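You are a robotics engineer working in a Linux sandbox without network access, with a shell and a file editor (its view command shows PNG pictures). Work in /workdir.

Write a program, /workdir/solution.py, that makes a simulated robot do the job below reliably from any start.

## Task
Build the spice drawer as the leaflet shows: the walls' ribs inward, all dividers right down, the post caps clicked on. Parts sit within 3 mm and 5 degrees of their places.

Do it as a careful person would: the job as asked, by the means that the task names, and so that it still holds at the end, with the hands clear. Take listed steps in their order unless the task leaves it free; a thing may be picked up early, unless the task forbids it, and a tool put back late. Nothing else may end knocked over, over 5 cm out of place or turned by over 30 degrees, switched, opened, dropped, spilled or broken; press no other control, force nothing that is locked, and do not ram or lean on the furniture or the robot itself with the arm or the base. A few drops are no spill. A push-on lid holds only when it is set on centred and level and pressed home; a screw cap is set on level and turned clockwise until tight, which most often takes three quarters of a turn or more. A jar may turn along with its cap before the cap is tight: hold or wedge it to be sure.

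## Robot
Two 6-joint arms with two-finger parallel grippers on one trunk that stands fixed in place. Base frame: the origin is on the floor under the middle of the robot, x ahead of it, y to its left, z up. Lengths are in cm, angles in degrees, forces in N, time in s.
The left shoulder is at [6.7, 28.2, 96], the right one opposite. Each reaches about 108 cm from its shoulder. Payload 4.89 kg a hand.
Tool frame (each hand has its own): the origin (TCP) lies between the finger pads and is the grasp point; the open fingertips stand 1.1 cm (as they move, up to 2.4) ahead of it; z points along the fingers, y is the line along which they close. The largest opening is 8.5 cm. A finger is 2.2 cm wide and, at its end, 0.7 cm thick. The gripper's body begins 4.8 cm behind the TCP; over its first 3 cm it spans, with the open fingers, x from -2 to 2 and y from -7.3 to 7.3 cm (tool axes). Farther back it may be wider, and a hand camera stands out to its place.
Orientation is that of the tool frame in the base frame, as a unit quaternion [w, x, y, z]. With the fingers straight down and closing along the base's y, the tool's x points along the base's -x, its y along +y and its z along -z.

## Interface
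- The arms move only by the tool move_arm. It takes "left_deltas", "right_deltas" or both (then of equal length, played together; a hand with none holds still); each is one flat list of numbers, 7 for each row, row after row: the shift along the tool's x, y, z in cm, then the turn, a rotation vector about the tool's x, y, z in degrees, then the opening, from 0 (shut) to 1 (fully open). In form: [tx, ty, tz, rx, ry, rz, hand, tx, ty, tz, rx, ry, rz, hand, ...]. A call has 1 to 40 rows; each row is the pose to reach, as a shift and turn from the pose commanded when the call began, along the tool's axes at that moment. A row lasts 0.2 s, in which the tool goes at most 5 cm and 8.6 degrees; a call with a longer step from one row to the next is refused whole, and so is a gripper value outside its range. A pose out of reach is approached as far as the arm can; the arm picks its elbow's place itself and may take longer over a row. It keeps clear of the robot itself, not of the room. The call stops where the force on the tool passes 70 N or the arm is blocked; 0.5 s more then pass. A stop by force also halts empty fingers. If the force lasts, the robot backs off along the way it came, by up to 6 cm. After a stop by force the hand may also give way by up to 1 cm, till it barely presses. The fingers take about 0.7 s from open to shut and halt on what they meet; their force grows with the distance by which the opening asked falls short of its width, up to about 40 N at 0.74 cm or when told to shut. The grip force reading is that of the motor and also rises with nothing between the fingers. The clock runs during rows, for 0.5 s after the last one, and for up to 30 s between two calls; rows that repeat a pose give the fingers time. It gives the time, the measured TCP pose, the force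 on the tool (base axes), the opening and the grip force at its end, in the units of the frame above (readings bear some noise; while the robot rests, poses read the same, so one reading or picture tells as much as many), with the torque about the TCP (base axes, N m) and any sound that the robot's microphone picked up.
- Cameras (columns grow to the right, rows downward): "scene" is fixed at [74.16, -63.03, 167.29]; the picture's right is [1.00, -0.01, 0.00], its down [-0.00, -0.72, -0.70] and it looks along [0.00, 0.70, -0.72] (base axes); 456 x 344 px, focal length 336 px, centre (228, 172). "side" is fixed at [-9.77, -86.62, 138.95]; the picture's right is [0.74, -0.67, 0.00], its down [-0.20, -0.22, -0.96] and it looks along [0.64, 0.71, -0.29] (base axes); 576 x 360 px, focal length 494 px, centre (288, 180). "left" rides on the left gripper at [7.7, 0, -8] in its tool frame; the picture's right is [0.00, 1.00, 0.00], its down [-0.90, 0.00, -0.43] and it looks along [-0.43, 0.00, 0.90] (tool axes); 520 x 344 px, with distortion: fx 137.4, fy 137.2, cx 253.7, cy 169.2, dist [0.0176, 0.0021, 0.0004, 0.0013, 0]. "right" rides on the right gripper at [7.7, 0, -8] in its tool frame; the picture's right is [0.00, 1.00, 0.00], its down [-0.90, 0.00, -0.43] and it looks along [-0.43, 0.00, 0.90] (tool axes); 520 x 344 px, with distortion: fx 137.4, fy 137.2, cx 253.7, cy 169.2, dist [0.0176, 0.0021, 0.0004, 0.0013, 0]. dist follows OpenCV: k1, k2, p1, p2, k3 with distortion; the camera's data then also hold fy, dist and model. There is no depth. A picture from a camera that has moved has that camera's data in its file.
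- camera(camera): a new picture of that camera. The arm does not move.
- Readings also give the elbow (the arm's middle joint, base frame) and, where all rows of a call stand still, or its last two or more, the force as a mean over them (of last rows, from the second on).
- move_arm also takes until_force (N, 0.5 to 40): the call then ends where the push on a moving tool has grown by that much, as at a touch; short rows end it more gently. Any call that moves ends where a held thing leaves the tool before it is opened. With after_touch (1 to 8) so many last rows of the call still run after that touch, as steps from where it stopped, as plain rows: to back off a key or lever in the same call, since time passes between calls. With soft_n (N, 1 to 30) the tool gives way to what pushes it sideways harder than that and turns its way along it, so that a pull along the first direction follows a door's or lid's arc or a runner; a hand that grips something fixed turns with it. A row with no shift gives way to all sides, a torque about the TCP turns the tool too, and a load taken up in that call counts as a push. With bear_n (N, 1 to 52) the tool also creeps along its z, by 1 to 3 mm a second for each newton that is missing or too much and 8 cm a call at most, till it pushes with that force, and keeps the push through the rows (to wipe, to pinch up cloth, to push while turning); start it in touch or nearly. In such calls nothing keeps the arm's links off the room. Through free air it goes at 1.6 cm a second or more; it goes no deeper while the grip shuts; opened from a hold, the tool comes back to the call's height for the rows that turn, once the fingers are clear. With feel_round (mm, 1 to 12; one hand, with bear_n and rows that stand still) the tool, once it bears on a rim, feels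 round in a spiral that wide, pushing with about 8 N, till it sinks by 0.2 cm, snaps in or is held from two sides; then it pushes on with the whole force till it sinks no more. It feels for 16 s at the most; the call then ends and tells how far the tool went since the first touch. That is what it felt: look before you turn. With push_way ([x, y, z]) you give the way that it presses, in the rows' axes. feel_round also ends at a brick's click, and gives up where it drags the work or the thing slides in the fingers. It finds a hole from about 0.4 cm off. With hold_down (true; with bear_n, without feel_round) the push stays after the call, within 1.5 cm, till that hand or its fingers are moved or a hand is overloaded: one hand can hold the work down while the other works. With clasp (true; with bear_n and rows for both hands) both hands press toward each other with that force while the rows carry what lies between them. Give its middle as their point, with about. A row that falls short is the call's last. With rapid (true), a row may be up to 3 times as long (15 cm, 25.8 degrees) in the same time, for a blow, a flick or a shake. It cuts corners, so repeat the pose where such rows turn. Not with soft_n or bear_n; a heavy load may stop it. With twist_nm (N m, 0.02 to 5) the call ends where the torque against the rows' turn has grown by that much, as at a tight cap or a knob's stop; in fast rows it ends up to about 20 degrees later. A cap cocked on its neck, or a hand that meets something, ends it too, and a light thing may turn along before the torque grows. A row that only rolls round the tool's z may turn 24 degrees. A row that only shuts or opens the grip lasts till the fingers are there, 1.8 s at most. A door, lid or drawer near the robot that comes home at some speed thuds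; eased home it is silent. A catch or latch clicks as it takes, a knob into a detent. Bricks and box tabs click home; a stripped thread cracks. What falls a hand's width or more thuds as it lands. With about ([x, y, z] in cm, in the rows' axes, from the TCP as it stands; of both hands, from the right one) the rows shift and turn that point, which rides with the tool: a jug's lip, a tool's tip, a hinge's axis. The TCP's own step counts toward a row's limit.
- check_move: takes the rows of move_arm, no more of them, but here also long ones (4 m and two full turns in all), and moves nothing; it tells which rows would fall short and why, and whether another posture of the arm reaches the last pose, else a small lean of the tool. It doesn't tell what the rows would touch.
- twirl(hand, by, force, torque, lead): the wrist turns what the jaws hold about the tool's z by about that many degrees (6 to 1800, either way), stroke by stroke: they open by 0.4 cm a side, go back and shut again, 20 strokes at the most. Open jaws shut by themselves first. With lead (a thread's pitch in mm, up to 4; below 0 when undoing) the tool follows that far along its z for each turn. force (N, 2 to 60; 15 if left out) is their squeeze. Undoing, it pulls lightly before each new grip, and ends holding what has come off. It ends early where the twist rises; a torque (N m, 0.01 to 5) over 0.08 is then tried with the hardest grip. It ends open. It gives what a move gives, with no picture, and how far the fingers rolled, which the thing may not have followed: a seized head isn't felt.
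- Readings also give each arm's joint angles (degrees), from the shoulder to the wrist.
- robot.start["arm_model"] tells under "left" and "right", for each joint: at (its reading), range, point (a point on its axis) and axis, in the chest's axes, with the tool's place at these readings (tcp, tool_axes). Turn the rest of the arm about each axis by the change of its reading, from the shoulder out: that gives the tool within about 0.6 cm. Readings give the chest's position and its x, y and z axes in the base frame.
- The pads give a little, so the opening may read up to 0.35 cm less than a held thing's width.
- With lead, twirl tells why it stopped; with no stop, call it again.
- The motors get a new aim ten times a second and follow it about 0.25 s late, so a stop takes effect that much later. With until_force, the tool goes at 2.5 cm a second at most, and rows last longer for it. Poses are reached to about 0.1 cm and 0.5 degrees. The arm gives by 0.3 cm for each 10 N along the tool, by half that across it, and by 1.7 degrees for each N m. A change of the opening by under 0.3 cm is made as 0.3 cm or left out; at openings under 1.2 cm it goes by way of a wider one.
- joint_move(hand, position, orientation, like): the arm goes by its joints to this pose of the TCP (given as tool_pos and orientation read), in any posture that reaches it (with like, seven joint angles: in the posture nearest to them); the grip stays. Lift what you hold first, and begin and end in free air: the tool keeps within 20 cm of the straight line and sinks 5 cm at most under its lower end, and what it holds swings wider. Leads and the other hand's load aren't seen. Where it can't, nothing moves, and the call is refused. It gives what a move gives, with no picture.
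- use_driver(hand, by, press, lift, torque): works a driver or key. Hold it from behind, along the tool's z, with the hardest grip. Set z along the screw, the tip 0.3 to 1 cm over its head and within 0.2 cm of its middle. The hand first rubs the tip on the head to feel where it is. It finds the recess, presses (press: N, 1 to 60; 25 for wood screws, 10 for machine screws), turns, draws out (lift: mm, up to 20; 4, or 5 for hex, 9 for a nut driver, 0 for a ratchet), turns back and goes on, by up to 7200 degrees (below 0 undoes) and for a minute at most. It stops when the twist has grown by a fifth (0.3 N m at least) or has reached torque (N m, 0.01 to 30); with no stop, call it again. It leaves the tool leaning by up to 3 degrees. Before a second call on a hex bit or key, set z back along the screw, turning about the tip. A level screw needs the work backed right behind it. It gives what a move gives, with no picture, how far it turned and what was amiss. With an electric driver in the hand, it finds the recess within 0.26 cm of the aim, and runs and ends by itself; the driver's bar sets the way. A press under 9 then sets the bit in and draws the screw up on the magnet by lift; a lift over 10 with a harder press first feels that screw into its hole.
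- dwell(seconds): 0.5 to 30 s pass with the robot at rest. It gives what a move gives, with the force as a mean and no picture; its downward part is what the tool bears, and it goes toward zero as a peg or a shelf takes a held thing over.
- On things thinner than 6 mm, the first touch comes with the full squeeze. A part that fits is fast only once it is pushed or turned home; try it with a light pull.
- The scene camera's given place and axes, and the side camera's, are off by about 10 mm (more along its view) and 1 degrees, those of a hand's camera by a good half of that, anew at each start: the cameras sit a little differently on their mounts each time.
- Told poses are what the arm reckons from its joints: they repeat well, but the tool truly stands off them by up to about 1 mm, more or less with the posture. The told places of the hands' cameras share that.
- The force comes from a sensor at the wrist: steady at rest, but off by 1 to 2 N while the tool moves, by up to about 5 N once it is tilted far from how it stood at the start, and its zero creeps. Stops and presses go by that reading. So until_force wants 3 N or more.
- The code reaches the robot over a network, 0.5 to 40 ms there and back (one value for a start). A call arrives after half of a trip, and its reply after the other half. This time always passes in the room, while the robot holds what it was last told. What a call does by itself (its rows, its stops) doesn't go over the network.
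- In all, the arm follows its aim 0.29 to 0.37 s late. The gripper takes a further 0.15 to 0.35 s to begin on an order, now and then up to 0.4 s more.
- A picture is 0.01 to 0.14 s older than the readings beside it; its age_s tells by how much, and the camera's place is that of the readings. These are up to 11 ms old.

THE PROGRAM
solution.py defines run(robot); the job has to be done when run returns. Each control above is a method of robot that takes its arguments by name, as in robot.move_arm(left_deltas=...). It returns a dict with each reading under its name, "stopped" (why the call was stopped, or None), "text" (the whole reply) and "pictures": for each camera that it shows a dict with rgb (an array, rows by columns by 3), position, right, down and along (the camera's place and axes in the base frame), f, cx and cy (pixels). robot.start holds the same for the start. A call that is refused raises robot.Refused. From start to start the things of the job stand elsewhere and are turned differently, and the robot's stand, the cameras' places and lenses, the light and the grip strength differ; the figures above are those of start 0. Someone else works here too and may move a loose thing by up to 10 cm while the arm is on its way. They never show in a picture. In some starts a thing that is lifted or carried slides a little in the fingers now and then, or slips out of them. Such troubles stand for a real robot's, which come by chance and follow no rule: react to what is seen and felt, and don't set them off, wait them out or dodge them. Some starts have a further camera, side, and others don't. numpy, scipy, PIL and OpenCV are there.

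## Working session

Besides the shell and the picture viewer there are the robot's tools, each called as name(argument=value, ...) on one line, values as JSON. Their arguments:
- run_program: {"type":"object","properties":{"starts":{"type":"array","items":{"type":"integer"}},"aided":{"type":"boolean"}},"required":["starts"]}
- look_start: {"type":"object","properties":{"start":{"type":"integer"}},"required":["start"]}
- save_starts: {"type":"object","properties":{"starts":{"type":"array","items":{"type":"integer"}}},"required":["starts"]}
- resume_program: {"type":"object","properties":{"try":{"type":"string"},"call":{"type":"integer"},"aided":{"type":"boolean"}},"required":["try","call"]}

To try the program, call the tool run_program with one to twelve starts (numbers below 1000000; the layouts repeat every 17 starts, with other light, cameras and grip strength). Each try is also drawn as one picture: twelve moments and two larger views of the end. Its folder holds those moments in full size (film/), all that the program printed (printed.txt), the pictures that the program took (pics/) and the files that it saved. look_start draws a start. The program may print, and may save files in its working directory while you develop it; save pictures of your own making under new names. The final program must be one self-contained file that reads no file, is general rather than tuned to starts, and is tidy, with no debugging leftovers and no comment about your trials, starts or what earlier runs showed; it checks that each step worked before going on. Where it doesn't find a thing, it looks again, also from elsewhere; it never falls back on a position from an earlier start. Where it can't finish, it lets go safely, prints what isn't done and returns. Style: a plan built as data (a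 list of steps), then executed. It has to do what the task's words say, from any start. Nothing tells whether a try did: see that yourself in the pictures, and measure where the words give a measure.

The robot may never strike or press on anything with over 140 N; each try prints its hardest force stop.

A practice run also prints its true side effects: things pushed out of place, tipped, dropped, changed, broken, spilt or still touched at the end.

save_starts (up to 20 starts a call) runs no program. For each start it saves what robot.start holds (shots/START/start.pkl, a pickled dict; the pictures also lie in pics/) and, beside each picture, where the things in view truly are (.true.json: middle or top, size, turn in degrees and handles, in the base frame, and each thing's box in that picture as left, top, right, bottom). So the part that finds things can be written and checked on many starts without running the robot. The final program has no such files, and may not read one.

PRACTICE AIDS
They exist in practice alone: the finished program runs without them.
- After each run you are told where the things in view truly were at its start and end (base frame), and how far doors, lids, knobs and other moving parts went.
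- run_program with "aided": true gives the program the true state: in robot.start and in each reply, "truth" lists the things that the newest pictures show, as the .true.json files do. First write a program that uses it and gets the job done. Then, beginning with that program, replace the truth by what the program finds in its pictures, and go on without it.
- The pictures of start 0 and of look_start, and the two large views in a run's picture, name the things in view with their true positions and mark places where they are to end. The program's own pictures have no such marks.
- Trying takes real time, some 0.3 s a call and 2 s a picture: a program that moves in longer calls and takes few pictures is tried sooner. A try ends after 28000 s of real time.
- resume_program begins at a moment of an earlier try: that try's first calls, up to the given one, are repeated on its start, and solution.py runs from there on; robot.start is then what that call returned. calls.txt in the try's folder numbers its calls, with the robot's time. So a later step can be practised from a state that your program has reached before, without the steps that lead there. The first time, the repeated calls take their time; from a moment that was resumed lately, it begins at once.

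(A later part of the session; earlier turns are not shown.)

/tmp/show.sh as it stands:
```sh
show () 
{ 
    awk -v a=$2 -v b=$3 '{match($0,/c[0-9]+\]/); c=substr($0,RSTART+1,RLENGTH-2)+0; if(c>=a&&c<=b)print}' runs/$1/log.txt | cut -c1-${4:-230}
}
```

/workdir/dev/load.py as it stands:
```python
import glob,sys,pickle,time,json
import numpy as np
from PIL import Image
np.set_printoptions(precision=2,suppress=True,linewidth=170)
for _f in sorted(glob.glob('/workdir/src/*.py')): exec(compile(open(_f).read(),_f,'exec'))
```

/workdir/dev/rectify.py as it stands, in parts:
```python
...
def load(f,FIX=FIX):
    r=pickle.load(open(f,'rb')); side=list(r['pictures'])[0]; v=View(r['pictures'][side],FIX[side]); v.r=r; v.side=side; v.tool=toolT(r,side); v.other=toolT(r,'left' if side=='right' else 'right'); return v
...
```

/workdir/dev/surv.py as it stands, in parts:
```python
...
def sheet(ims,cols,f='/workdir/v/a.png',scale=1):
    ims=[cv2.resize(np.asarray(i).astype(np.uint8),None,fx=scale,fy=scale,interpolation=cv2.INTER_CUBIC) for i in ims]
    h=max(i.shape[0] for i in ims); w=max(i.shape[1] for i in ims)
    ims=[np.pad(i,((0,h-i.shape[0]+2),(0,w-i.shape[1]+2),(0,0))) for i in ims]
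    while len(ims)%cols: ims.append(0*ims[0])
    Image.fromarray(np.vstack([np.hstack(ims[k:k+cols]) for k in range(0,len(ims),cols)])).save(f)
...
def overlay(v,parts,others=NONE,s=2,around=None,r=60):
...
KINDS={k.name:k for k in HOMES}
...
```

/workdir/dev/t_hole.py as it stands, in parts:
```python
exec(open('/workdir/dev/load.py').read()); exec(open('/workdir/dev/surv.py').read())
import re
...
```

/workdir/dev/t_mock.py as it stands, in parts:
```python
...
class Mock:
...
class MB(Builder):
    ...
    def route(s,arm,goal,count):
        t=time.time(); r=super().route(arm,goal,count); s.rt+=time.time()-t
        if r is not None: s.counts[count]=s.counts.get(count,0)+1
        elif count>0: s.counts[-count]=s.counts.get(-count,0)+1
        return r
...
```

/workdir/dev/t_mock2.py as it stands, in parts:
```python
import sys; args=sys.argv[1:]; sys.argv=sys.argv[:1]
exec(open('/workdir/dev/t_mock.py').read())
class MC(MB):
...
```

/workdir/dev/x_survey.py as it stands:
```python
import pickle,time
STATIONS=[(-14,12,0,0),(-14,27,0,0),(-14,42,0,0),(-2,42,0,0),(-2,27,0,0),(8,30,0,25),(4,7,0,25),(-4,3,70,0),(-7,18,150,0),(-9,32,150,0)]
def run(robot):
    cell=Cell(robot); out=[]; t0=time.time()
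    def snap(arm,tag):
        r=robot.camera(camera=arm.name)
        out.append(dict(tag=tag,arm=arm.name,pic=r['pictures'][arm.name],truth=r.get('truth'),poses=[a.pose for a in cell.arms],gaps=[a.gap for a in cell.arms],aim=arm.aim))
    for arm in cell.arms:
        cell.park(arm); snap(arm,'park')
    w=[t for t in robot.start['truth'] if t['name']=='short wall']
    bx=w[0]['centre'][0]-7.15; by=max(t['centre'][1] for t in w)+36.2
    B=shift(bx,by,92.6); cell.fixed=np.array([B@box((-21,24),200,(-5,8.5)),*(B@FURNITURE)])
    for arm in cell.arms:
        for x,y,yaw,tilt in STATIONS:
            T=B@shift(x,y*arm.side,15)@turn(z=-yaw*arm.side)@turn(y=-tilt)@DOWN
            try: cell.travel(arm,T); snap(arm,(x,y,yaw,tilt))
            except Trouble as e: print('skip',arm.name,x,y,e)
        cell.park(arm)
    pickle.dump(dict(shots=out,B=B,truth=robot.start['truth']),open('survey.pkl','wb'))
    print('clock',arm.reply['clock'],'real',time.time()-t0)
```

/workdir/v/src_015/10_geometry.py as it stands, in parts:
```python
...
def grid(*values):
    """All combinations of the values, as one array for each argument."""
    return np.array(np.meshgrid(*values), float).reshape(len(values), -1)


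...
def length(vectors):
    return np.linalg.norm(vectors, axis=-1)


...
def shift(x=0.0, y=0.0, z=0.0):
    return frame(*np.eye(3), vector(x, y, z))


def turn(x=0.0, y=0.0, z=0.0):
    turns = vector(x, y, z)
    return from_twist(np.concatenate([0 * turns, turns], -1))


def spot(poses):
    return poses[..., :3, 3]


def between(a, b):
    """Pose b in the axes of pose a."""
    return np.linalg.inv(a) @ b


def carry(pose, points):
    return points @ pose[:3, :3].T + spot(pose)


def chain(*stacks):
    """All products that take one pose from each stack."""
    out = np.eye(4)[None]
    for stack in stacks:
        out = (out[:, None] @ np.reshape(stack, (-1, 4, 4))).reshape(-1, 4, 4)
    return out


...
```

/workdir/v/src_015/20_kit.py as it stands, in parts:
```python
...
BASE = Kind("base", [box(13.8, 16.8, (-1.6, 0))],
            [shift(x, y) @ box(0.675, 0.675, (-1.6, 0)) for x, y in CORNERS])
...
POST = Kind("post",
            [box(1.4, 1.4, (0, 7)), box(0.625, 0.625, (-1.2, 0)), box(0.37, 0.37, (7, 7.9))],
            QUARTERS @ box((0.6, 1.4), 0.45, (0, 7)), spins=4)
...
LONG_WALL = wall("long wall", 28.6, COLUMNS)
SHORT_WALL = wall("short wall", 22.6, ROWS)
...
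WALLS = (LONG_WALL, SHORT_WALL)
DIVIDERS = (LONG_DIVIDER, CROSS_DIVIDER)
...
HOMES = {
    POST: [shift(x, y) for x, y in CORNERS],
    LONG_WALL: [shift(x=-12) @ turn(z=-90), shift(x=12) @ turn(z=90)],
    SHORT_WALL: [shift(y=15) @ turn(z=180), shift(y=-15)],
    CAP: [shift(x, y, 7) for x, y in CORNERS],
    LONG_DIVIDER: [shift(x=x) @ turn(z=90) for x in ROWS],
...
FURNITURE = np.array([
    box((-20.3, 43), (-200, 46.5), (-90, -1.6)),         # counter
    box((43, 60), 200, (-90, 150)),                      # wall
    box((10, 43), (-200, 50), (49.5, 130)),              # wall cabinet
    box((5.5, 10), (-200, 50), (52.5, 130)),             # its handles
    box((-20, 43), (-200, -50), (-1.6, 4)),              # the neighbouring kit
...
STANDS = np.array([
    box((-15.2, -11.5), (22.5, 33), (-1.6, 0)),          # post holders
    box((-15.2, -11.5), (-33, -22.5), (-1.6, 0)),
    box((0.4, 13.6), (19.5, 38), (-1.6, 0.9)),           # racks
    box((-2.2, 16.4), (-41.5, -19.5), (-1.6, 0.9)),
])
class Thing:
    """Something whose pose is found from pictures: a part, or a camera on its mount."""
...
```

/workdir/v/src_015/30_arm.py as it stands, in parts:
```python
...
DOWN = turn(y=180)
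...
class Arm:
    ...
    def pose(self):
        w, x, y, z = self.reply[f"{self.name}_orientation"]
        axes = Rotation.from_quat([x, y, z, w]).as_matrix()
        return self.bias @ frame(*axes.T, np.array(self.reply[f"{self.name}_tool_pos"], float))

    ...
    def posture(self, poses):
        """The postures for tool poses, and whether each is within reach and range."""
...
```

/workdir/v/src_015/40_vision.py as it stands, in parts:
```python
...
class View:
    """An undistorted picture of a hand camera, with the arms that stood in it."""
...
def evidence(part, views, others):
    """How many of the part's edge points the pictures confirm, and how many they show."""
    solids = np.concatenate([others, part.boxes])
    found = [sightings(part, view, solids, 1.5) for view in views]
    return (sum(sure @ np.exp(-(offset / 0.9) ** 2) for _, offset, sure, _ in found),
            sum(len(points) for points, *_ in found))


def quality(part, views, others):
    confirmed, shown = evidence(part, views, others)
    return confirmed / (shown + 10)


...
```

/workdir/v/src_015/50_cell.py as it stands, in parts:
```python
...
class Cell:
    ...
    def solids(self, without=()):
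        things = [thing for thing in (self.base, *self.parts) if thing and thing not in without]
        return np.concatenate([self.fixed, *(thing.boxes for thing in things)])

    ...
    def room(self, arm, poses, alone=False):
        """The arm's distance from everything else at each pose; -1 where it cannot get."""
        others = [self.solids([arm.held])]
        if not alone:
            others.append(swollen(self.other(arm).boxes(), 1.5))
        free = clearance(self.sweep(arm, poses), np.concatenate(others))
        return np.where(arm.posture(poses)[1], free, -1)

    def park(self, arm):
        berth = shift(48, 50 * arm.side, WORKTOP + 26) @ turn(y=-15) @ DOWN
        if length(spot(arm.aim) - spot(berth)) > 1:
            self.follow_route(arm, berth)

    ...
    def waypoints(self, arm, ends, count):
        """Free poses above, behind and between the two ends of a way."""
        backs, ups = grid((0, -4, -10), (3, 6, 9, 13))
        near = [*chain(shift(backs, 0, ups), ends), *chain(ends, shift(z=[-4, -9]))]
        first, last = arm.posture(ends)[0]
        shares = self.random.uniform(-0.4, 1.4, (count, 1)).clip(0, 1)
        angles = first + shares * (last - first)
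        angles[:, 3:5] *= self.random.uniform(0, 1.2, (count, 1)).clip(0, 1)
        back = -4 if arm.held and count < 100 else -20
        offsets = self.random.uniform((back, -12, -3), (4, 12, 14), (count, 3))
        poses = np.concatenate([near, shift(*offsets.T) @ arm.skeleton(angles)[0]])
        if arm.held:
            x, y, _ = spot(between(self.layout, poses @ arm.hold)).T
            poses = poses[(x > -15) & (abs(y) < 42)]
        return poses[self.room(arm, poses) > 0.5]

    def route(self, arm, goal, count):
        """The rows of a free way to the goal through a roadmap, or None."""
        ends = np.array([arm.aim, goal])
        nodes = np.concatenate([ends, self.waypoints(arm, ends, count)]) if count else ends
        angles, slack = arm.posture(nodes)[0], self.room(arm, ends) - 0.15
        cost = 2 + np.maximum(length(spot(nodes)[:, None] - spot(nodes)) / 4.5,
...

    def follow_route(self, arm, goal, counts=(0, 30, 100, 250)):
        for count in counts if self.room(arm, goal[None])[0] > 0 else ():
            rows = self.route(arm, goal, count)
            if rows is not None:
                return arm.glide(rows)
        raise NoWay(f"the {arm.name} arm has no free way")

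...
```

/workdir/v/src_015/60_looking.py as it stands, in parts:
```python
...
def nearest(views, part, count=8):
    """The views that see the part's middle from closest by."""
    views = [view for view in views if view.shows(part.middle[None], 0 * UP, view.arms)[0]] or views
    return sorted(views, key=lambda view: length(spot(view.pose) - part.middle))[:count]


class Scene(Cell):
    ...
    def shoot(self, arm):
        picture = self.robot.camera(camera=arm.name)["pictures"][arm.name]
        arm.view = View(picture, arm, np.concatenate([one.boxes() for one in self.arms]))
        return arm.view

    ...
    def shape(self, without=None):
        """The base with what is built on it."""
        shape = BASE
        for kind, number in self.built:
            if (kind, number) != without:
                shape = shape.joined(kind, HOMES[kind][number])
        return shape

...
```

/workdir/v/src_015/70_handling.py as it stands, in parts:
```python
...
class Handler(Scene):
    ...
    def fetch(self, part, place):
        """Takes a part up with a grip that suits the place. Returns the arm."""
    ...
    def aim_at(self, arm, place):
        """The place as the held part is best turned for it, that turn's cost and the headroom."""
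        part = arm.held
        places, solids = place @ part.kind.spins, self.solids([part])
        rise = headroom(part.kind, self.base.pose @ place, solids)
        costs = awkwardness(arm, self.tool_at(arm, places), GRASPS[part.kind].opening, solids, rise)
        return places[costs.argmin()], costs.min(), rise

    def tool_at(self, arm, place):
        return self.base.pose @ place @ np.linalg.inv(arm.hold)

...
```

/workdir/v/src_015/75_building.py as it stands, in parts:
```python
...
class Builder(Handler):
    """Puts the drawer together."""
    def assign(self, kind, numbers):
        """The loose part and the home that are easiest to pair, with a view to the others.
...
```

```bash
cd /workdir; . /tmp/show.sh; grep -n "stock" runs/015_start103/log.txt | cut -c1-1200; show 015_start107 196 207; grep " stock" runs/015_start107/log.txt | cut -c1-1100
```

```text
2:[  66.8 c46]  take_stock <20>
3:[  66.8 c46]   stock ['long wall'] [('post', [-17.4, 20.8, -0.3, 29.9, 69.1, -42.3]), ('post', [-12.5, 38.4, -0.5, 0.6, -0.5, 16.5]), ('post', [-8.1, -24.1, -0.2, -79.6, 56.2, 84.2]), ('post', [-14.3, -34.9, -0.2, 69.3, 70.0, -69.3]), ('cap', [-3.5, 45.1, -1.6, 0.0, 0.0, 0.1]), ('cap', [19.1, 5.3, -1.6, 0.0, 0.0, 0.1]), ('cap', [18.6, -8.8, -1.6, -0.0, 0.0, 0.1]), ('cap', [-9.9, -38.9, -1.6, 0.0, 0.0, 0.1]), ('long wall', [7.0, 35.9, -1.1, -0.2, 0.4, 0.0]), ('long divider', [7.0, 21.5, -1.2, 1.0, 0.2, -0.1]), ('long divider', [7.0, 29.1, -1.1, 5.7, 0.2, -0.1]), ('short wall', [7.0, -35.9, -1.0, 0.0, 0.3, 179.9]), ('long divider', [7.0, 24.9, -1.2, -1.6, 0.3, -0.1]), ('short wall', [7.0, -39.5, -1.0, 0.0, 0.6, 180.0]), ('cross divider', [7.0, -28.7, -0.9, -0.8, -0.1, -0.0]), ('cross divider', [7.0, -32.3, -0.9, -0.2, 0.1, -0.0]), ('cross divider', [7.0, -21.5, -1.0,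 0.1, 0.0, -0.0]), ('cross divider', [7.0, -25.1, -1.0, -0.5, -0.0, 0.0])]
4:[ 158.8 c86]  take_stock <19>
5:[ 158.8 c86]   stock [] [('long wall', [7.0, 32.1, -1.2, -1.4, 0.3, -0.0]), ('post', [-17.3, 20.8, -0.3, 30.7, 69.4, -42.0]), ('post', [-12.5, 38.3, -0.6, 0.2, 0.0, 14.9]), ('post', [-8.2, -24.0, -0.2, -78.1, 56.3, 86.1]), ('post', [-14.3, -34.9, -0.1, 70.1, 69.6, -68.5]), ('cap', [-3.5, 45.2, -1.6, 0.0, 0.0, 0.1]), ('cap', [19.0, 5.4, -1.6, 0.0, 0.0, 0.0]), ('cap', [18.6, -8.8, -1.6, -0.0, 0.0, 0.1]), ('cap', [-9.9, -38.9, -1.6, 0.0, 0.0, 0.0]), ('long wall', [7.0, 35.9, -1.2, 0.3, 0.1, 0.1]), ('long divider', [7.1, 21.5, -1.2, 0.7, 0.3, -0.1]), ('long divider', [7.1, 28.6, -1.2, 0.2, 0.2, -0.2]), ('short wall', [7.0, -35.9, -1.0, 0.1, 0.6, 179.9]), ('long divider', [7.1, 25.1, -1.2, 0.5, 0.0, -0.0]), ('short wall', [7.0, -39.5, -1.0, -0.1, 0.8, 179.9]), ('cross divider', [7.0, -28.7, -1.0, -0.4, 0.1, -0.1]), ('cross divider', [7.0, -32.3, -1.0, -0.2, 0.0, -0.1]), ('cross divider', [7.0, -21.5, -1.0, -0.3, 0.1, -0.1]), ('cross divider', [7.0, -25.1, -1.0, -0.2, 0.0, -0.0])]
14:[ 245.3 c134]  take_stock <20>
15:[ 245.3 c134]   stock ['long wall'] [('cap', [16.9, -2.3, -1.6, 0.0, 0.0, 0.1]), ('post', [-17.4, 20.8, -0.3, 29.8, 69.1, -42.5]), ('post', [-12.5, 38.4, -0.5, 0.7, -0.3, 16.3]), ('post', [-8.1, -24.0, -0.2, -79.8, 56.7, 84.4]), ('post', [-14.3, -34.9, -0.2, 69.1, 70.2, -69.4]), ('cap', [-3.5, 45.1, -1.6, 0.0, 0.0, 0.1]), ('cap', [19.1, 5.3, -1.6, 0.0, 0.0, 0.0]), ('cap', [-9.9, -38.9, -1.6, 0.0, 0.0, 0.0]), ('long wall', [7.0, 35.8, -1.1, -0.2, 0.2, 0.0]), ('long divider', [7.0, 21.5, -1.2, 0.5, 0.1, -0.1]), ('long divider', [7.0, 29.3, -1.0, 7.4, 0.1, -0.1]), ('short wall', [7.0, -35.9, -1.0, -0.1, 0.4, 179.9]), ('long divider', [7.0, 25.1, -1.1, 0.5, 0.2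, -0.0]), ('short wall', [7.0, -39.5, -1.0, 0.2, -0.5, -180.0]), ('cross divider', [7.0, -28.8, -1.0, -1.6, 0.1, -0.1]), ('cross divider', [7.0, -32.3, -0.9, -0.6, 0.1, -0.1]), ('cross divider', [7.0, -21.5, -1.0, -0.2, 0.1, -0.1]), ('cross divider', [7.0, -25.1, -1.0, 0.2, -0.0, 0.0])]
150:[ 761.4 c383]  take_stock <20>
151:[ 761.4 c383]   stock [] [('long wall', [7.0, 32.3, -1.1, 0.2, 0.1, 0.1]), ('cap', [-14.2, -4.9, 0.2, 0.2, -0.9, -45.0]), ('cap', [-3.5, 45.1, -1.6, 0.0, 0.0, 0.0]), ('cap', [-14.2, 5.1, 0.2, -0.7, -0.6, 75.1]), ('cap', [-9.9, -38.9, -1.6, 0.0, 0.0, 0.0]), ('long divider', [7.0, 21.4, -1.2, -0.0, 0.2, -0.1]), ('long divider', [7.0, 29.2, -1.1, 7.1, 0.1, -0.2]), ('short wall', [7.0, -35.9, -1.0, -0.0, 0.6, 179.9]), ('long divider', [7.0, 25.0, -1.2, -0.2, 0.2, -0.0]), ('short wall', [7.0, -39.5, -1.0, -0.1, 0.8, 180.0]), ('cross divider', [7.0, -28.8, -0.9, -1.0, 0.1, -0.1]), ('cross divider', [7.0, -32.3, -0.9, -0.7, 0.1, -0.1]), ('cross divider', [7.0, -21.5, -1.0, -0.0, 0.0, -0.1]), ('cross divider', [7.0, -25.1, -0.9, -0.1, 0.0, 0.0])]
[ 398.5 c202]  measure 3 part [ 0.01  0.02 -0.1  -0.37  0.03 -0.19] base [-0.03  0.01  0.01] q 0.42 0.56 rel [12.02 15.   -0.1 ]
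[ 398.5 c202]  astray [ 0.03 -0.09]
[ 398.5 c202] install long wall [0]
[ 398.5 c202]  scheme long wall@[84.41 35.35 91.53] [-12.   0.   0.]
[ 398.5 c202]   -> left set 0 x0.0 z4.1 t-0 rest None
[ 398.5 c202]  inspect left long wall@[84.41 35.35 91.53]
[ 405.9 c206]   locate [-0.03 -0.1  -0.01 -0.57 -0.14  0.09] q 0.29 [ 72.53 231.  ]
[ 405.9 c206]   !! Lost a long wall is not where it was
[ 405.9 c206] recover
[ 405.9 c206]  free_hands
[  64.8 c46]   stock [] [('post', [-17.4, 25.0, -0.5, -0.2, -0.2, 59.9]), ('post', [-13.5, 31.0, -0.1, 0.4, -0.2, -0.5]), ('post', [-7.7, -29.0, -0.6, -0.0, 0.1, 7.9]), ('post', [-13.5, -24.5, -0.1, -0.4, -0.3, -0.4]), ('cap', [17.9, 11.5, -1.6, -0.0, 0.0, 0.0]), ('cap', [-0.5, 41.5, -1.6, 0.0, 0.0, 0.0]), ('cap', [-8.8, -43.6, -1.6, 0.0, 0.0, 0.0]), ('cap', [17.9, -4.7, -1.6, -0.0, 0.0, 0.0]), ('long wall', [7.0, 32.3, -1.1, 0.1, -0.0, 0.0]), ('short wall', [7.0, -35.9, -1.1, -0.1, 0.5, 180.0]), ('long wall', [7.0, 35.9, -1.1, 0.3, 0.1, -0.1]), ('long divider', [7.0, 21.4, -1.2, -0.3, 0.1, -0.1]), ('long divider', [7.0, 28.7, -1.1, 0.7, 0.1, -0.1]), ('long divider', [7.0, 25.1, -1.2, 0.0, -0.0, -0.1]), ('short wall', [7.0, -39.5, -1.1, -0.1, 0.3, 180.0]), ('cross divider', [7.0, -32.3, -1.0, 0.4, 0.0, -0.1]), ('cross divider', [7.0, -21.5, -1.0, 0.2, 0.0, -0.0]), ('cross divider', [7.0, -29.1, -1.0, -4.7, 0.1, -0.1]), ('cross divider', [7.0, -25.1, -1.0, 0.2, -0.1, 0.0])]
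[ 488.0 c254]   stock [] [('long wall', [7.0, 32.3, -1.1, 0.0, 0.1, -0.1]), ('cap', [-5.0, 5.0, 0.0, -0.0, 0.0, -135.0]), ('cap', [-0.5, 41.5, -1.6, 0.0, 0.0, 0.0]), ('cap', [-8.8, -43.6, -1.6, 0.0, 0.0, 0.0]), ('cap', [-5.1, -5.1, 0.0, 0.0, 0.0, -15.0]), ('short wall', [7.0, -35.9, -1.1, -0.0, 0.3, 179.9]), ('long wall', [7.0, 35.9, -1.1, 0.3, 0.2, 0.0]), ('long divider', [7.0, 21.4, -1.2, -0.4, -0.0, -0.1]), ('long divider', [7.0, 28.7, -1.1, 0.5, -0.0, -0.1]), ('long divider', [7.0, 25.1, -1.1, 0.3, -0.1, -0.1]), ('short wall', [7.0, -39.5, -1.1, -0.0, -0.4, 179.9]), ('cross divider', [7.0, -32.3, -1.0, 0.3, -0.1, -0.0]), ('cross divider', [7.0, -21.5, -1.0, 0.2, 0.1, 0.0]), ('cross divider', [7.0, -29.1, -1.0, -4.7, 0.1, -0.2]), ('cross divider', [7.0, -25.0, -1.0, 0.2, 0.0, 0.0])]
```

```bash
cd /workdir; cat dev/t_mock.py; cat dev/t_mock0.py; . /tmp/show.sh; show 015_start108 164 166 200; grep -E " stock" runs/015_start108/log.txt | sed -n '2p;$p' | cut -c1-330;  grep -E " stock" runs/015_start110/log.txt | sed -n '2p' | cut -c1-330
```

```text
__name__='x'; exec(open('/workdir/dev/t_plan.py').read())
import traceback
class Mock:
    Refused=KeyError
    def __init__(s,n):
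        s.start=pickle.load(open(f'/workdir/shots/{n}/start.pkl','rb')); s.T={a:Arm(s,a).pose for a in('left','right')}; s.t=0; s.B=None; s.width=0
    def move_arm(s,**k):
        a='left' if 'left_deltas' in k else 'right'; r=np.array(k[a+'_deltas']).reshape(-1,7); P=s.T[a]@from_twist(r[:,:6])
        d=to_twist(between(np.array([s.T[a],*P[:-1]]),P)); assert length(d[:,:3]).max()<5 and length(d[:,3:]).max()<8.6,d
        s.T[a]=P[-1]; s.t+=.2*len(r)+.5; q=Rotation.from_matrix(P[-1][:3,:3]).as_quat()
        return {a+'_tool_pos':spot(P[-1]),a+'_orientation':np.roll(q,1),a+'_finger_gap':r[-1,6]*8.5 or s.width,'stopped':None,'clock':s.t,'text':'heard: snap'}
    def camera(s,camera):
        p=dict(s.start['pictures'][camera]); C=s.T[camera]@CAMERA
        p.update(right=C[:3,0],down=C[:3,1],along=C[:3,2],position=spot(C)); return {'pictures':{camera:p}}
class MB(Builder):
    def get_bearings(s):
        S=scene(s.n); s.base,s.layout,s.fixed,s.parts=S.base,S.layout,S.fixed,S.parts
        for p in s.parts: p.pose=shift(z=max(91-lowest(p.boxes),0))@p.pose
        for a in s.arms: s.park(a); s.shoot(a)
    def locate(s,*a): pass
    def measure(s,part,doubt,views,*a):
        if len(views)<2: s.notes.append(f'1view:{part.kind.name}')
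        return 1
    def find_frame(s,*a): pass
    def clasp(s,arm,tool,width): s.robot.width=width; super().clasp(arm,tool,width)
    def route(s,arm,goal,count):
        t=time.time(); r=super().route(arm,goal,count); s.rt+=time.time()-t
        if r is not None: s.counts[count]=s.counts.get(count,0)+1
        elif count>0: s.counts[-count]=s.counts.get(-count,0)+1
        return r
for arg in sys.argv[1:]:
    n,seed=map(int,(arg+':0').split(':')[:2]); B=MB(Mock(n)); B.n=n; B.random=np.random.default_rng(seed); B.notes=[]; B.counts={}; B.rt=0; t=time.time()
    try:
        for w,a,*d in PLAN: getattr(B,a.__name__)(*d)
    except Trouble as e:
        B.notes.append(f'FAIL {w}: {e} {[f.name for f in traceback.extract_tb(e.__traceback__)][1:]}')
        tb=e.__traceback__
        while tb.tb_next: tb=tb.tb_next
        L=tb.tb_frame.f_locals
        if 'goal' in L and 'arm' in L: B.notes.append(f"from {spot(L['arm'].aim)} to {spot(L['goal'])} room {B.room(L['arm'],np.array([L['arm'].aim,L['goal']]))} alone {B.room(L['arm'],np.array([L['arm'].aim,L['goal']]),True)} other {spot(B.other(L['arm']).aim)}")
    print(arg,'robot',round(B.robot.t),'cpu',round(time.time()-t),'route',round(B.rt),B.counts,B.notes,flush=True)
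exec(open('/workdir/dev/load.py').read()); exec(open('/workdir/dev/x_survey.py').read())
import os; os.chdir('/workdir/v')
class Mock:
    def __init__(s,n):
        s.start=pickle.load(open(f'/workdir/shots/{n}/start.pkl','rb')); s.start['truth']=json.load(open(f'/workdir/shots/{n}/pics/000_scene.true.json'))
        if isinstance(s.start['truth'],dict): s.start['truth']=s.start['truth']['things']
        s.T={a:Arm(s,a).pose for a in('left','right')}; s.t=0
    def move_arm(s,**k):
        a='left' if 'left_deltas' in k else 'right'; r=np.array(k[a+'_deltas']).reshape(-1,7); P=s.T[a]@from_twist(r[:,:6])
        d=to_twist(between(np.array([s.T[a],*P[:-1]]),P)); assert length(d[:,:3]).max()<5 and length(d[:,3:]).max()<8.6,d
        s.T[a]=P[-1]; s.t+=.2*len(r)+.5; q=Rotation.from_matrix(P[-1][:3,:3]).as_quat()
        return {a+'_tool_pos':spot(P[-1]),a+'_orientation':np.roll(q,1),a+'_finger_gap':8.5,'stopped':None,'clock':s.t}
    def camera(s,camera): return {'pictures':s.start['pictures']}
for n in range(17): print(n,end=' '); run(Mock(n))
[ 346.2 c164]    STOP stopped in row 22 (right hand): the held thing left the tool; the commanded pose is now the measured one [[88.78, -21.57, 101.39]]
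[ 346.2 c164]    !! Lost a post slipped out of the right hand
[ 346.2 c164] recover
[ 346.2 c164]  free_hands
[ 419.8 c210]   stock [] [('post', [8.6, -7.7, 1.3, 69.0, 68.4, -70.8]), ('post', [-13.5, 31.0, -0.1, -0.1, -0.1, -0.1]), ('cap', [-12.9, 37.0, -1.6, 0.0, 0.0, 0.0]), ('cap', [-14.6, -36.7, -1.6, 0.0, 0.0, -0.0]), ('cap', [-5.0, -5.0, -0.0, -0.0, 0.0, -150.0]), ('cap', [-5.0, 5.1, -0.0, 0.0, 0.0, -30.0]), ('short wall', [7.0, -3
[1663.0 c761]   stock [] [('long divider', [5.4, 24.9, 0.8, 8.9, -122.1, -123.6]), ('cross divider', [7.0, -32.3, -1.0, -0.1, -0.1, -0.1]), ('cross divider', [7.0, -21.4, -1.0, 0.5, 0.1, -0.0]), ('cross divider', [7.0, -28.8, -1.0, -0.9, 0.1, -0.1]), ('cross divider', [7.0, -25.0, -1.0, 0.5, -0.0, 0.1])]
[ 743.0 c372]   stock [] [('short wall', [6.4, -35.9, -1.1, 0.3, -0.3, -179.8]), ('cap', [-14.5, 4.9, 0.1, -0.5, -0.2, 90.0]), ('cap', [-6.3, 41.6, -1.6, 0.0, 0.0, -0.0]), ('cap', [-9.0, -37.0, -1.6, 0.0, 0.0, -0.0]), ('cap', [-14.5, -4.8, 0.1, 0.2, -0.5, -60.0]), ('long divider', [7.0, 29.1, -1.1, 5.1, -0.0, -0.0]), ('long divi
```

```bash
cd /workdir; export OMP_NUM_THREADS=1 OPENBLAS_NUM_THREADS=1; cat > dev/mock.py <<'P'
exec(open('/workdir/dev/load.py').read()); exec(open('/workdir/dev/surv.py').read())
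import traceback
_src=open('/workdir/dev/t_mock.py').read()
exec(_src[_src.index('class Mock'):_src.index('for arg in')])
def sviews(d):
    V=[]
    for s in d['views']:
        v=View.__new__(View); v.__dict__.update(s); v.mount=Thing(None,s['mount']); v.image=s['image'].astype(np.float32); v.filled=s['filled'].astype(np.float32); V.append(v)
    return V
def restore(B,d,after=True):
    B.layout=d['layout']; B.base=Thing(BASE,d['base1' if after else 'base']); B.built=[(KINDS[k],n) for k,n in d['built']]; B.base.kind=B.shape()
    B.fixed=B.layout@np.concatenate([FURNITURE,STANDS]); B.parts=[Thing(KINDS[k],p) for k,p in d['parts1' if after else 'parts']]
    return B
def mock_from(f,seed=0):
    d=pickle.load(open(f,'rb')); B=MB(Mock(0)); B.random=np.random.default_rng(seed); B.notes=[]; B.counts={}; B.rt=0
    restore(B,d)
    for a in B.arms: B.park(a); B.shoot(a)
    return B,d
P
cat > dev/t_tmp.py <<'P'
exec(open('/workdir/dev/mock.py').read())
B,d=mock_from('/workdir/runs/015_start108/s0369.pkl')
part,n=B.assign(LONG_WALL,[1]); arm=B.fetch(part,HOMES[LONG_WALL][1])
print(arm.name,spot(arm.aim),np.degrees(arm.posture(arm.aim)[0]))
place,cost,rise=B.aim_at(arm,HOMES[LONG_WALL][1]); goal=shift(z=rise)@B.tool_at(arm,place)
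print(cost,rise,spot(goal),np.degrees(arm.posture(goal)[0]),B.room(arm,np.array([arm.aim,goal])))
ends=np.array([arm.aim,goal])
for up in range(0,16,2): print(up,B.room(arm,shift(z=up)@ends),B.room(arm,shift(-4,0,up)@ends),B.room(arm,shift(-10,0,up)@ends))
for c in (30,100,250):
    for k in range(4):
        t=time.time(); w=B.waypoints(arm,ends,c); r=B.route(arm,goal,c); print(c,len(w),r is not None and len(r),round(time.time()-t,1))
print([(p.kind.name,spot(p.pose)) for p in B.parts], spot(B.base.pose))
P
python dev/t_tmp.py
```

```text
right [ 76.66  25.16 101.41] [ 42.92  62.3   34.12  38.91 -30.4  147.99]
0.0 9.0 [ 84.01 -14.72 108.41] [ -2.97  41.72  52.08  -3.15  48.   -85.78] [1.03 1.1 ]
0 [1.03 1.1 ] [1.02 2.2 ] [1.01 2.5 ]
2 [2.5 2.5] [2.5 2.5] [2.5 2.5]
4 [2.5 2.5] [2.5 2.5] [2.5 2.5]
6 [2.5 2.5] [2.5 2.5] [2.5 2.5]
8 [2.5 2. ] [2.5 2.5] [2.5 2.5]
10 [2.5 0. ] [2.5 2.5] [2.5 2.5]
12 [-1.   -0.65] [2.5 1. ] [2.5 2.5]
14 [-1. -1.] [ 2.5 -1. ] [2.5 2.5]
30 28 False 2.6
30 27 False 2.4
30 27 False 2.2
30 28 False 1.9
100 47 False 5.5
100 46 False 5.4
100 48 False 5.4
100 39 False 5.2
250 79 False 11.4
250 72 False 11.4
250 80 False 11.7
250 74 False 11.4
[('long divider', array([84.35, 14.4 , 91.45])), ('long divider', array([84.34, 17.95, 91.45])), ('long divider', array([84.33, 21.64, 91.47])), ('cross divider', array([ 84.34, -32.08,  91.58])), ('cross divider', array([ 84.35, -35.76,  91.59])), ('cross divider', array([ 84.33, -28.51,  91.55])), ('long wall', array([84.28, 25.14, 94.55])), ('cross divider', array([ 84.36, -39.32,  91.6 ])), ('short wall', array([ 84.32, -46.5 ,  91.5 ])), ('short wall', array([ 84.29, -43.01,  91.48])), ('cap', array([67.2 , -2.11, 92.75])), ('cap', array([ 67.33, -12.15,  92.77])), ('cap', array([ 62.75, -43.77,  91.  ])),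 ('cap', array([64.4 , 29.97, 91.  ]))] [72.03 -7.04 92.58]
```

```bash
cd /workdir; export OMP_NUM_THREADS=1 OPENBLAS_NUM_THREADS=1; python - <<'P'
def sub(f,a,b):
    s=open(f).read(); assert s.count(a)==1,(f,a,s.count(a)); open(f,'w').write(s.replace(a,b))
sub('src/50_cell.py','''        if arm.held:
            x, y, _ = spot(between(self.layout, poses @ arm.hold)).T
            poses = poses[(x > -15) & (abs(y) < 42)]
        return poses[self.room(arm, poses) > 0.5]
''','''        if arm.held:
            loads = spot(ends @ arm.hold)
            places = loads[0] + shares * (loads[1] - loads[0]) + offsets
            level = chain(turn(z=self.random.uniform(0, 360, count // 2)), np.eye(4))
            level = level[:, None] @ shift(*-loads.T) @ ends
            poses = np.concatenate([poses, shift(*places.T) @ level.reshape(-1, 4, 4)])
            x, y, _ = spot(between(self.layout, poses @ arm.hold)).T
            poses = poses[(x > -15) & (abs(y) < 42)]
        return poses[self.room(arm, poses) > 0.5]
''')
P
python dev/t_tmp.py | sed -n '11,22p'
cat >> dev/t_tmp.py <<'P'
loads=spot(ends@arm.hold)
for yaw in range(0,360,20):
    x,y,z=grid(np.arange(55,85,3),np.arange(-40,30,4),np.arange(95,120,3))
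    P=shift(x,y,z)@turn(z=yaw)@shift(*-loads[0])@ends[0]; ok=arm.posture(P)[1]; P=P[ok]; r=B.room(arm,P)>1.5
    if r.any(): print(yaw,ok.sum(),r.sum(),np.c_[x,y,z][ok][r].min(0),np.c_[x,y,z][ok][r].max(0),np.degrees(arm.posture(P[r])[0][:,5]).mean())
P
sed -i 's/^for c in (30,100,250)/for c in ()/' dev/t_tmp.py; python dev/t_tmp.py | tail -18
```

```text
30 35 False 1.6
30 37 False 1.5
30 38 False 1.5
30 33 False 1.5
100 90 False 5.1
100 78 False 4.6
100 71 False 4.6
100 75 False 4.6
250 148 False 12.6
250 147 False 11.9
250 147 False 13.0
250 138 False 12.2
0 1208 936 [ 55. -40.  95.] [ 82.  28. 119.] 122.06974350343914
20 1094 869 [ 55. -40.  95.] [ 82.  28. 119.] -3.5792091996331465
40 1197 920 [ 55. -40.  95.] [ 82.  16. 119.] -142.36629369936082
60 1620 1303 [ 55. -40.  95.] [ 82.  28. 119.] -127.0775145144498
80 1609 1280 [ 55. -40.  95.] [ 82.  28. 119.] -99.65285996235995
100 1427 1022 [ 55. -40.  95.] [ 82.  28. 119.] -72.84204551340005
120 885 598 [ 55. -40.  95.] [ 76.  28. 119.] -49.91244335242604
140 396 217 [ 55. -40.  95.] [ 64.  28. 116.] -26.744707210645917
160 152 70 [ 55. -40.  95.] [ 61.   0. 110.] -9.339128587900486
180 76 36 [ 55. -40.  95.] [ 61. -16. 110.] 2.1744866074954974
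200 68 38 [ 55. -40.  95.] [ 61. -20. 110.] 11.80689555415737
220 106 70 [ 55. -40.  95.] [ 64. -20. 116.] 22.518376184891356
240 200 138 [ 55. -40.  95.] [ 70. -16. 119.] 34.52014517627549
260 399 288 [ 55. -40.  95.] [ 82.  -8. 119.] 49.27713832341198
280 677 500 [ 55. -40.  95.] [ 82.   4. 119.] 68.92911007789485
300 966 707 [ 55. -40.  95.] [ 82.   8. 119.] 91.73062224097711
320 1240 897 [ 55. -40.  95.] [ 82.  20. 119.] 116.16950642428017
340 1482 1055 [ 55. -40.  95.] [ 82.  24. 119.] 140.07873561973037
```

```bash
cd /workdir; export OMP_NUM_THREADS=1 OPENBLAS_NUM_THREADS=1; cp v/src_015/50_cell.py src/50_cell.py; python - <<'P'
def sub(f,a,b):
    s=open(f).read(); assert s.count(a)==1,(f,a,s.count(a)); open(f,'w').write(s.replace(a,b))
sub('src/50_cell.py','''        back = -4 if arm.held and count < 100 else -20
        offsets = self.random.uniform((back, -12, -3), (4, 12, 14), (count, 3))
''','''        back, up = (-4, 14) if arm.held and count < 100 else (-20, 24)
        offsets = self.random.uniform((back, -12, -3), (4, 12, up), (count, 3))
''')
P
cat > dev/t_tmp.py <<'P'
exec(open('/workdir/dev/mock.py').read())
B,d=mock_from('/workdir/runs/015_start108/s0369.pkl')
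part,n=B.assign(LONG_WALL,[1]); arm=B.fetch(part,HOMES[LONG_WALL][1])
place,cost,rise=B.aim_at(arm,HOMES[LONG_WALL][1]); goal=shift(z=rise)@B.tool_at(arm,place)
ends=np.array([arm.aim,goal])
for c in (100,250):
    for k in range(3):
        t=time.time(); w=B.waypoints(arm,ends,c); r=B.route(arm,goal,c); print(c,len(w),r is not None and (len(r),spot(r).min(0),spot(r).max(0)),round(time.time()-t,1))
for roll in (120,90,60,30,0,-30,-60):
    x,y,z,p,l=grid(np.arange(45,85,5),np.arange(-40,30,8),np.arange(100,135,4),(-30,0,30),(-30,0,30))
    P=shift(x,y,z)@turn(y=-p)@turn(x=l)@DOWN@turn(z=-roll); a,ok=arm.posture(P); P=P[ok]; r=B.room(arm,P)>1.5; m=spot(between(B.layout,P@arm.hold))
    r2=r&(m[:,0]>-15)&(abs(m[:,1])<42)
    print(roll,ok.sum(),r.sum(),r2.sum(),spot(P[r2]).min(0),spot(P[r2]).max(0))
P
python dev/t_tmp.py
```

```text
100 51 False 4.6
100 56 False 4.5
100 51 False 4.5
250 100 (61, array([ 65.61, -26.87, 102.41]), array([ 84.01,  26.  , 121.56])) 4.7
250 90 (61, array([ 64.7 , -18.64, 102.41]), array([ 84.01,  25.22, 123.83])) 9.3
250 92 (59, array([ 62.44, -14.72, 102.09]), array([ 84.01,  25.7 , 120.34])) 3.4
120 4007 2379 819 [ 60. -40. 104.] [ 80.  24. 132.]
90 4016 2501 763 [ 60. -40. 108.] [ 80.  24. 132.]
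60 4016 2582 712 [ 60. -40. 104.] [ 80.  24. 132.]
30 4016 2584 652 [ 60. -40. 104.] [ 80.  24. 132.]
0 4016 2566 653 [ 60. -40. 104.] [ 80.  24. 132.]
-30 4016 2624 684 [ 60. -40. 104.] [ 80.  24. 132.]
-60 4016 2649 778 [ 60. -40. 104.] [ 80.  24. 132.]
```

```bash
cd /workdir; export OMP_NUM_THREADS=1 OPENBLAS_NUM_THREADS=1; sed -i 's/counts=(0, 30, 100, 250))/counts=(0, 30, 100, 250, 400))/' src/50_cell.py; cat > dev/t_tmp.py <<'P'
exec(open('/workdir/dev/mock.py').read())
ims=[]
for f in ('015_start103/s0086','015_start107/s0046'):
    d=pickle.load(open(f'/workdir/runs/{f}.pkl','rb')); B=restore(Builder(Mock(0)),d); V=sviews(d)
    w=[p for p in B.parts if p.kind is LONG_WALL and abs(spot(between(B.layout,p.pose))[1]-32.2)<1][0]
    nv=nearest(V,w); print([(round(v.faint,1),np.round(evidence(w,[v],B.solids([w])))) for v in nv])
    ims+=[overlay(v,[w],B.solids([w]),3,w.middle,85) for v in nv[:3]]
sheet(ims,3)
for f in sorted(glob.glob('/workdir/runs/015_*/s00[45]*.pkl')):
    d=pickle.load(open(f,'rb')); B=restore(Builder(Mock(0)),d); V=sviews(d); out={}; gh={}
    for p in B.parts: out.setdefault(p.kind.name,[]).append(quality(p,nearest(V,p),B.solids([p])))
    print(f[-18:],round(np.mean([v.faint for v in V]),1),{k:round(min(v),2) for k,v in out.items()})
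P
python dev/t_tmp.py
```

```text
[(np.float32(3.4), array([36., 95.])), (np.float32(3.4), array([25., 72.])), (np.float32(3.5), array([135., 260.])), (np.float32(3.5), array([ 47., 150.])), (np.float32(3.6), array([ 33., 105.])), (np.float32(3.5), array([12., 28.])), (np.float32(3.5), array([ 44., 146.])), (np.float32(3.8), array([21., 42.]))]
[(np.float32(3.6), array([ 53., 115.])), (np.float32(3.8), array([ 42., 130.])), (np.float32(3.6), array([33., 69.])), (np.float32(3.7), array([ 65., 233.])), (np.float32(3.6), array([22., 52.])), (np.float32(3.7), array([ 47., 197.])), (np.float32(3.7), array([22., 29.])), (np.float32(4.1), array([ 6., 11.]))]
start100/s0046.pkl 4.2 {'cross divider': np.float64(0.65), 'short wall': np.float64(0.52), 'long divider': np.float64(0.49), 'long wall': np.float64(0.4), 'cap': np.float64(0.67), 'post': np.float64(0.46)}
start101/s0046.pkl 3.8 {'cross divider': np.float64(0.68), 'short wall': np.float64(0.59), 'long divider': np.float64(0.58), 'long wall': np.float64(0.46), 'cap': np.float64(0.65), 'post': np.float64(0.51)}
start102/s0046.pkl 3.0 {'long divider': np.float64(0.55), 'long wall': np.float64(0.47), 'cross divider': np.float64(0.58), 'short wall': np.float64(0.47), 'cap': np.float64(0.59), 'post': np.float64(0.41)}
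start103/s0046.pkl 3.8 {'cross divider': np.float64(0.62), 'short wall': np.float64(0.5), 'long divider': np.float64(0.4), 'long wall': np.float64(0.39), 'cap': np.float64(0.54), 'post': np.float64(0.37)}
start104/s0046.pkl 3.0 {'cross divider': np.float64(0.7), 'short wall': np.float64(0.63), 'long divider': np.float64(0.57), 'long wall': np.float64(0.48), 'cap': np.float64(0.68), 'post': np.float64(0.52)}
start105/s0046.pkl 3.6 {'cross divider': np.float64(0.62), 'short wall': np.float64(0.52), 'long divider': np.float64(0.52), 'long wall': np.float64(0.42), 'cap': np.float64(0.66), 'post': np.float64(0.44)}
start106/s0046.pkl 4.1 {'cross divider': np.float64(0.58), 'long divider': np.float64(0.45), 'short wall': np.float64(0.45), 'long wall': np.float64(0.39), 'cap': np.float64(0.61), 'post': np.float64(0.42)}
start107/s0046.pkl 3.9 {'cross divider': np.float64(0.61), 'short wall': np.float64(0.48), 'long divider': np.float64(0.47), 'long wall': np.float64(0.34), 'cap': np.float64(0.57), 'post': np.float64(0.39)}
start108/s0046.pkl 3.2 {'long divider': np.float64(0.6), 'long wall': np.float64(0.51), 'cross divider': np.float64(0.57), 'short wall': np.float64(0.46), 'cap': np.float64(0.63), 'post': np.float64(0.43)}
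start109/s0046.pkl 3.4 {'long divider': np.float64(0.57), 'long wall': np.float64(0.48), 'cross divider': np.float64(0.54), 'short wall': np.float64(0.43), 'cap': np.float64(0.6), 'post': np.float64(0.4)}
start110/s0046.pkl 3.6 {'cross divider': np.float64(0.64), 'short wall': np.float64(0.54), 'long divider': np.float64(0.46), 'long wall': np.float64(0.37), 'cap': np.float64(0.62), 'post': np.float64(0.42)}
start111/s0046.pkl 3.3 {'cross divider': np.float64(0.61), 'long divider': np.float64(0.52), 'long wall': np.float64(0.42), 'short wall': np.float64(0.47), 'cap': np.float64(0.57), 'post': np.float64(0.45)}
```

View /workdir/v/a.png

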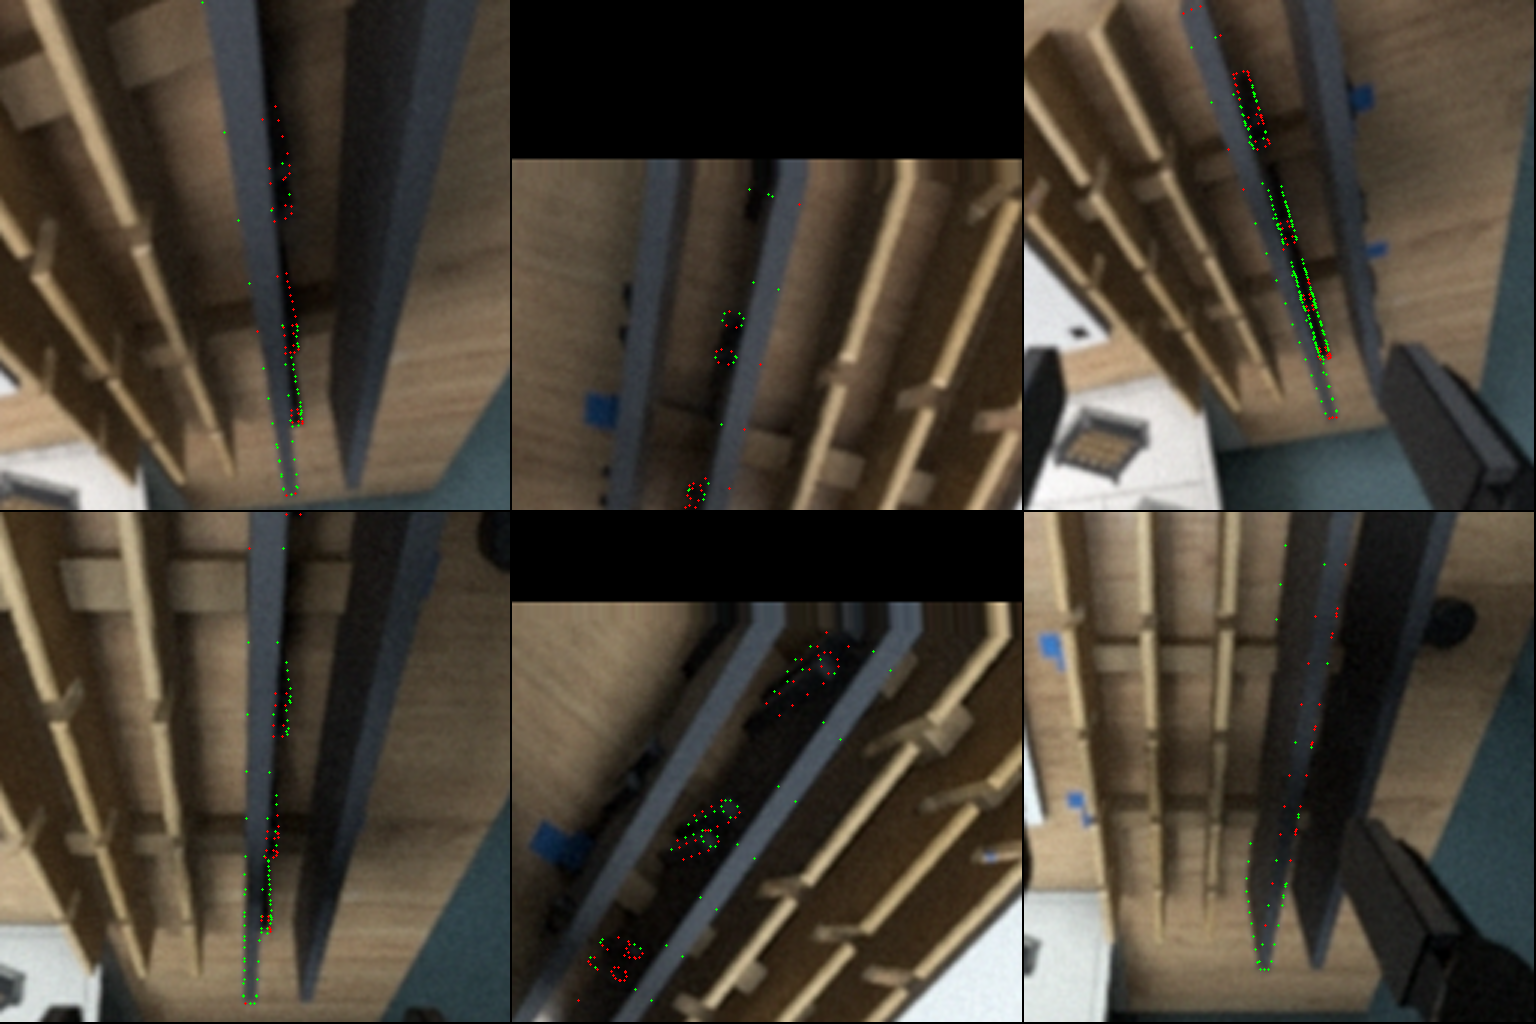

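```bash
cd /workdir; export OMP_NUM_THREADS=1 OPENBLAS_NUM_THREADS=1; cat >> dev/mock.py <<'P'
NAMES={'post':'corner post','cap':'post cap'}
def centre(kind,pose): return spot(pose@{POST:shift(z=3.35),LONG_WALL:shift(0,.35,3.5),SHORT_WALL:shift(0,.35,3.5)}.get(kind,shift(z=kind.height/2)))
def loose_truth(d,kinds):
    """true things that are neither built nor known before the survey"""
    out=[]
    for t in d['truth'] or []:
        for k in kinds:
            if t['name']==NAMES.get(k.name,k.name):
                c=np.array(t['centre'])
                known=[centre(k,d['base1']@HOMES[k][n]) for kk,n in d['built'] if kk==k.name]+[centre(k,p) for kk,p in d['parts'] if kk==k.name]
                if not known or length(np.array(known)-c).min()>1: out.append((k,c,t))
    return out
P
cat > dev/t_tmp.py <<'P'
exec(open('/workdir/dev/mock.py').read())
for f in sorted(glob.glob('/workdir/runs/01[45]_*/s0*.pkl')):
    d=pickle.load(open(f,'rb'))
    if not d['parts'] and not d['built']: continue
    L=np.linalg.inv(d['layout'])
    for k,c,t in loose_truth(d,WALLS+DIVIDERS):
        e=min([length(centre(k,p)-c) for kk,p in d['parts1'] if kk==k.name],default=99)
        print(f[14:],k.name,carry(L,c),np.array(t['size']),t['yaw'],'err',round(e,1),d['missing'],'built',len(d['built']))
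P
python dev/t_tmp.py
```

```text
014_start0/s0303.pkl long wall [5.31 2.47 0.7 ] [28.6  1.5  7. ] 58.0 err 0.2 [] built 5
014_start0/s0363.pkl long wall [-12.39   7.84   0.7 ] [28.6  1.5  7. ] -91.0 err 0.2 [] built 5
014_start0/s0501.pkl short wall [-5.27 -7.75  3.3 ] [22.6  1.5  7. ] 180.0 err 99 ['short wall'] built 7
014_start0/s0543.pkl short wall [-5.27 -7.75  3.3 ] [22.6  1.5  7. ] 180.0 err 99 ['short wall'] built 7
014_start1/s0359.pkl long wall [-5.72 34.43  3.3 ] [28.6  1.5  7. ] -3.0 err 38.8 [] built 4
014_start1/s0399.pkl long wall [ 7.18 32.33  2.5 ] [28.6  1.5  7. ] 0.0 err 68.4 ['long wall'] built 4
014_start1/s0399.pkl long wall [-5.72 34.43  3.3 ] [28.6  1.5  7. ] -3.0 err 72.2 ['long wall'] built 4
014_start11/s0426.pkl short wall [  2.74 -24.12   3.2 ] [22.6  1.5  7. ] -178.0 err 99 ['short wall'] built 7
014_start11/s0464.pkl short wall [  2.74 -24.12   3.2 ] [22.6  1.5  7. ] -178.0 err 25.8 [] built 7
014_start12/s0530.pkl short wall [11.85 -8.28  3.7 ] [22.6  1.5  7. ] -179.0 err 99 ['short wall'] built 7
014_start12/s0568.pkl short wall [11.85 -8.28  3.7 ] [22.6  1.5  7. ] -179.0 err 99 ['short wall'] built 7
014_start13/s0343.pkl long wall [-4.03 46.39 -0.91] [28.6  1.5  7. ] 41.0 err 2.7 [] built 4
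014_start13/s0440.pkl long wall [ -6.86  91.19 -89.11] [28.6  1.5  7. ] -18.0 err 99 ['long wall'] built 5
014_start2/s0379.pkl long wall [2.81 6.09 3.49] [28.6  1.5  7. ] 127.0 err 0.1 [] built 5
014_start2/s0469.pkl short wall [ -5.38 -13.31   2.09] [22.6  1.5  7. ] -33.0 err 26.1 [] built 6
014_start2/s0665.pkl short wall [ -5.18 -12.81   0.69] [22.6  1.5  7. ] -29.0 err 14.0 [] built 6
014_start2/s0742.pkl short wall [ -5.18 -12.81   0.69] [22.6  1.5  7. ] -29.0 err 99 ['short wall'] built 7
014_start2/s0784.pkl short wall [ -5.18 -12.81   0.69] [22.6  1.5  7. ] -29.0 err 99 ['short wall'] built 7
014_start4/s0317.pkl long wall [-61.03  48.87 -91.88] [28.6  1.5  7. ] 115.0 err 117.4 [] built 4
014_start4/s0364.pkl long wall [-61.03  48.87 -91.88] [28.6  1.5  7. ] 115.0 err 109.6 [] built 4
014_start4/s0453.pkl long wall [-61.03  48.87 -91.88] [28.6  1.5  7. ] 115.0 err 111.5 [] built 5
014_start7/s0847.pkl short wall [ -3.18 -15.75   3.1 ] [22.6  1.5  7. ] -57.0 err 26.2 [] built 6
014_start9/s0384.pkl long wall [-11.57  18.89   1.08] [28.6  1.5  7. ] -9.0 err 52.3 [] built 5
014_start9/s0432.pkl long wall [-11.57  18.89   1.08] [28.6  1.5  7. ] -9.0 err 36.3 [] built 5
015_start103/s0086.pkl long wall [ 6.93 32.71  2.5 ] [28.6  1.5  7. ] 0.0 err 0.2 [] built 0
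015_start103/s0383.pkl long wall [ 6.93 32.71  2.5 ] [28.6  1.5  7. ] 0.0 err 0.2 [] built 5
015_start106/s0086.pkl long wall [ 7.04 32.77  2.51] [28.6  1.5  7. ] 0.0 err 0.2 [] built 0
015_start107/s0254.pkl long wall [ 6.89 32.66  2.5 ] [28.6  1.5  7. ] 0.0 err 0.1 [] built 4
015_start108/s0761.pkl long divider [ 5.07 27.47  0.9 ] [29.   0.6  5. ] 8.0 err 0.1 [] built 14
015_start110/s0372.pkl short wall [  6.53 -36.28   2.48] [22.6  1.5  7. ] -180.0 err 0.1 [] built 6
```

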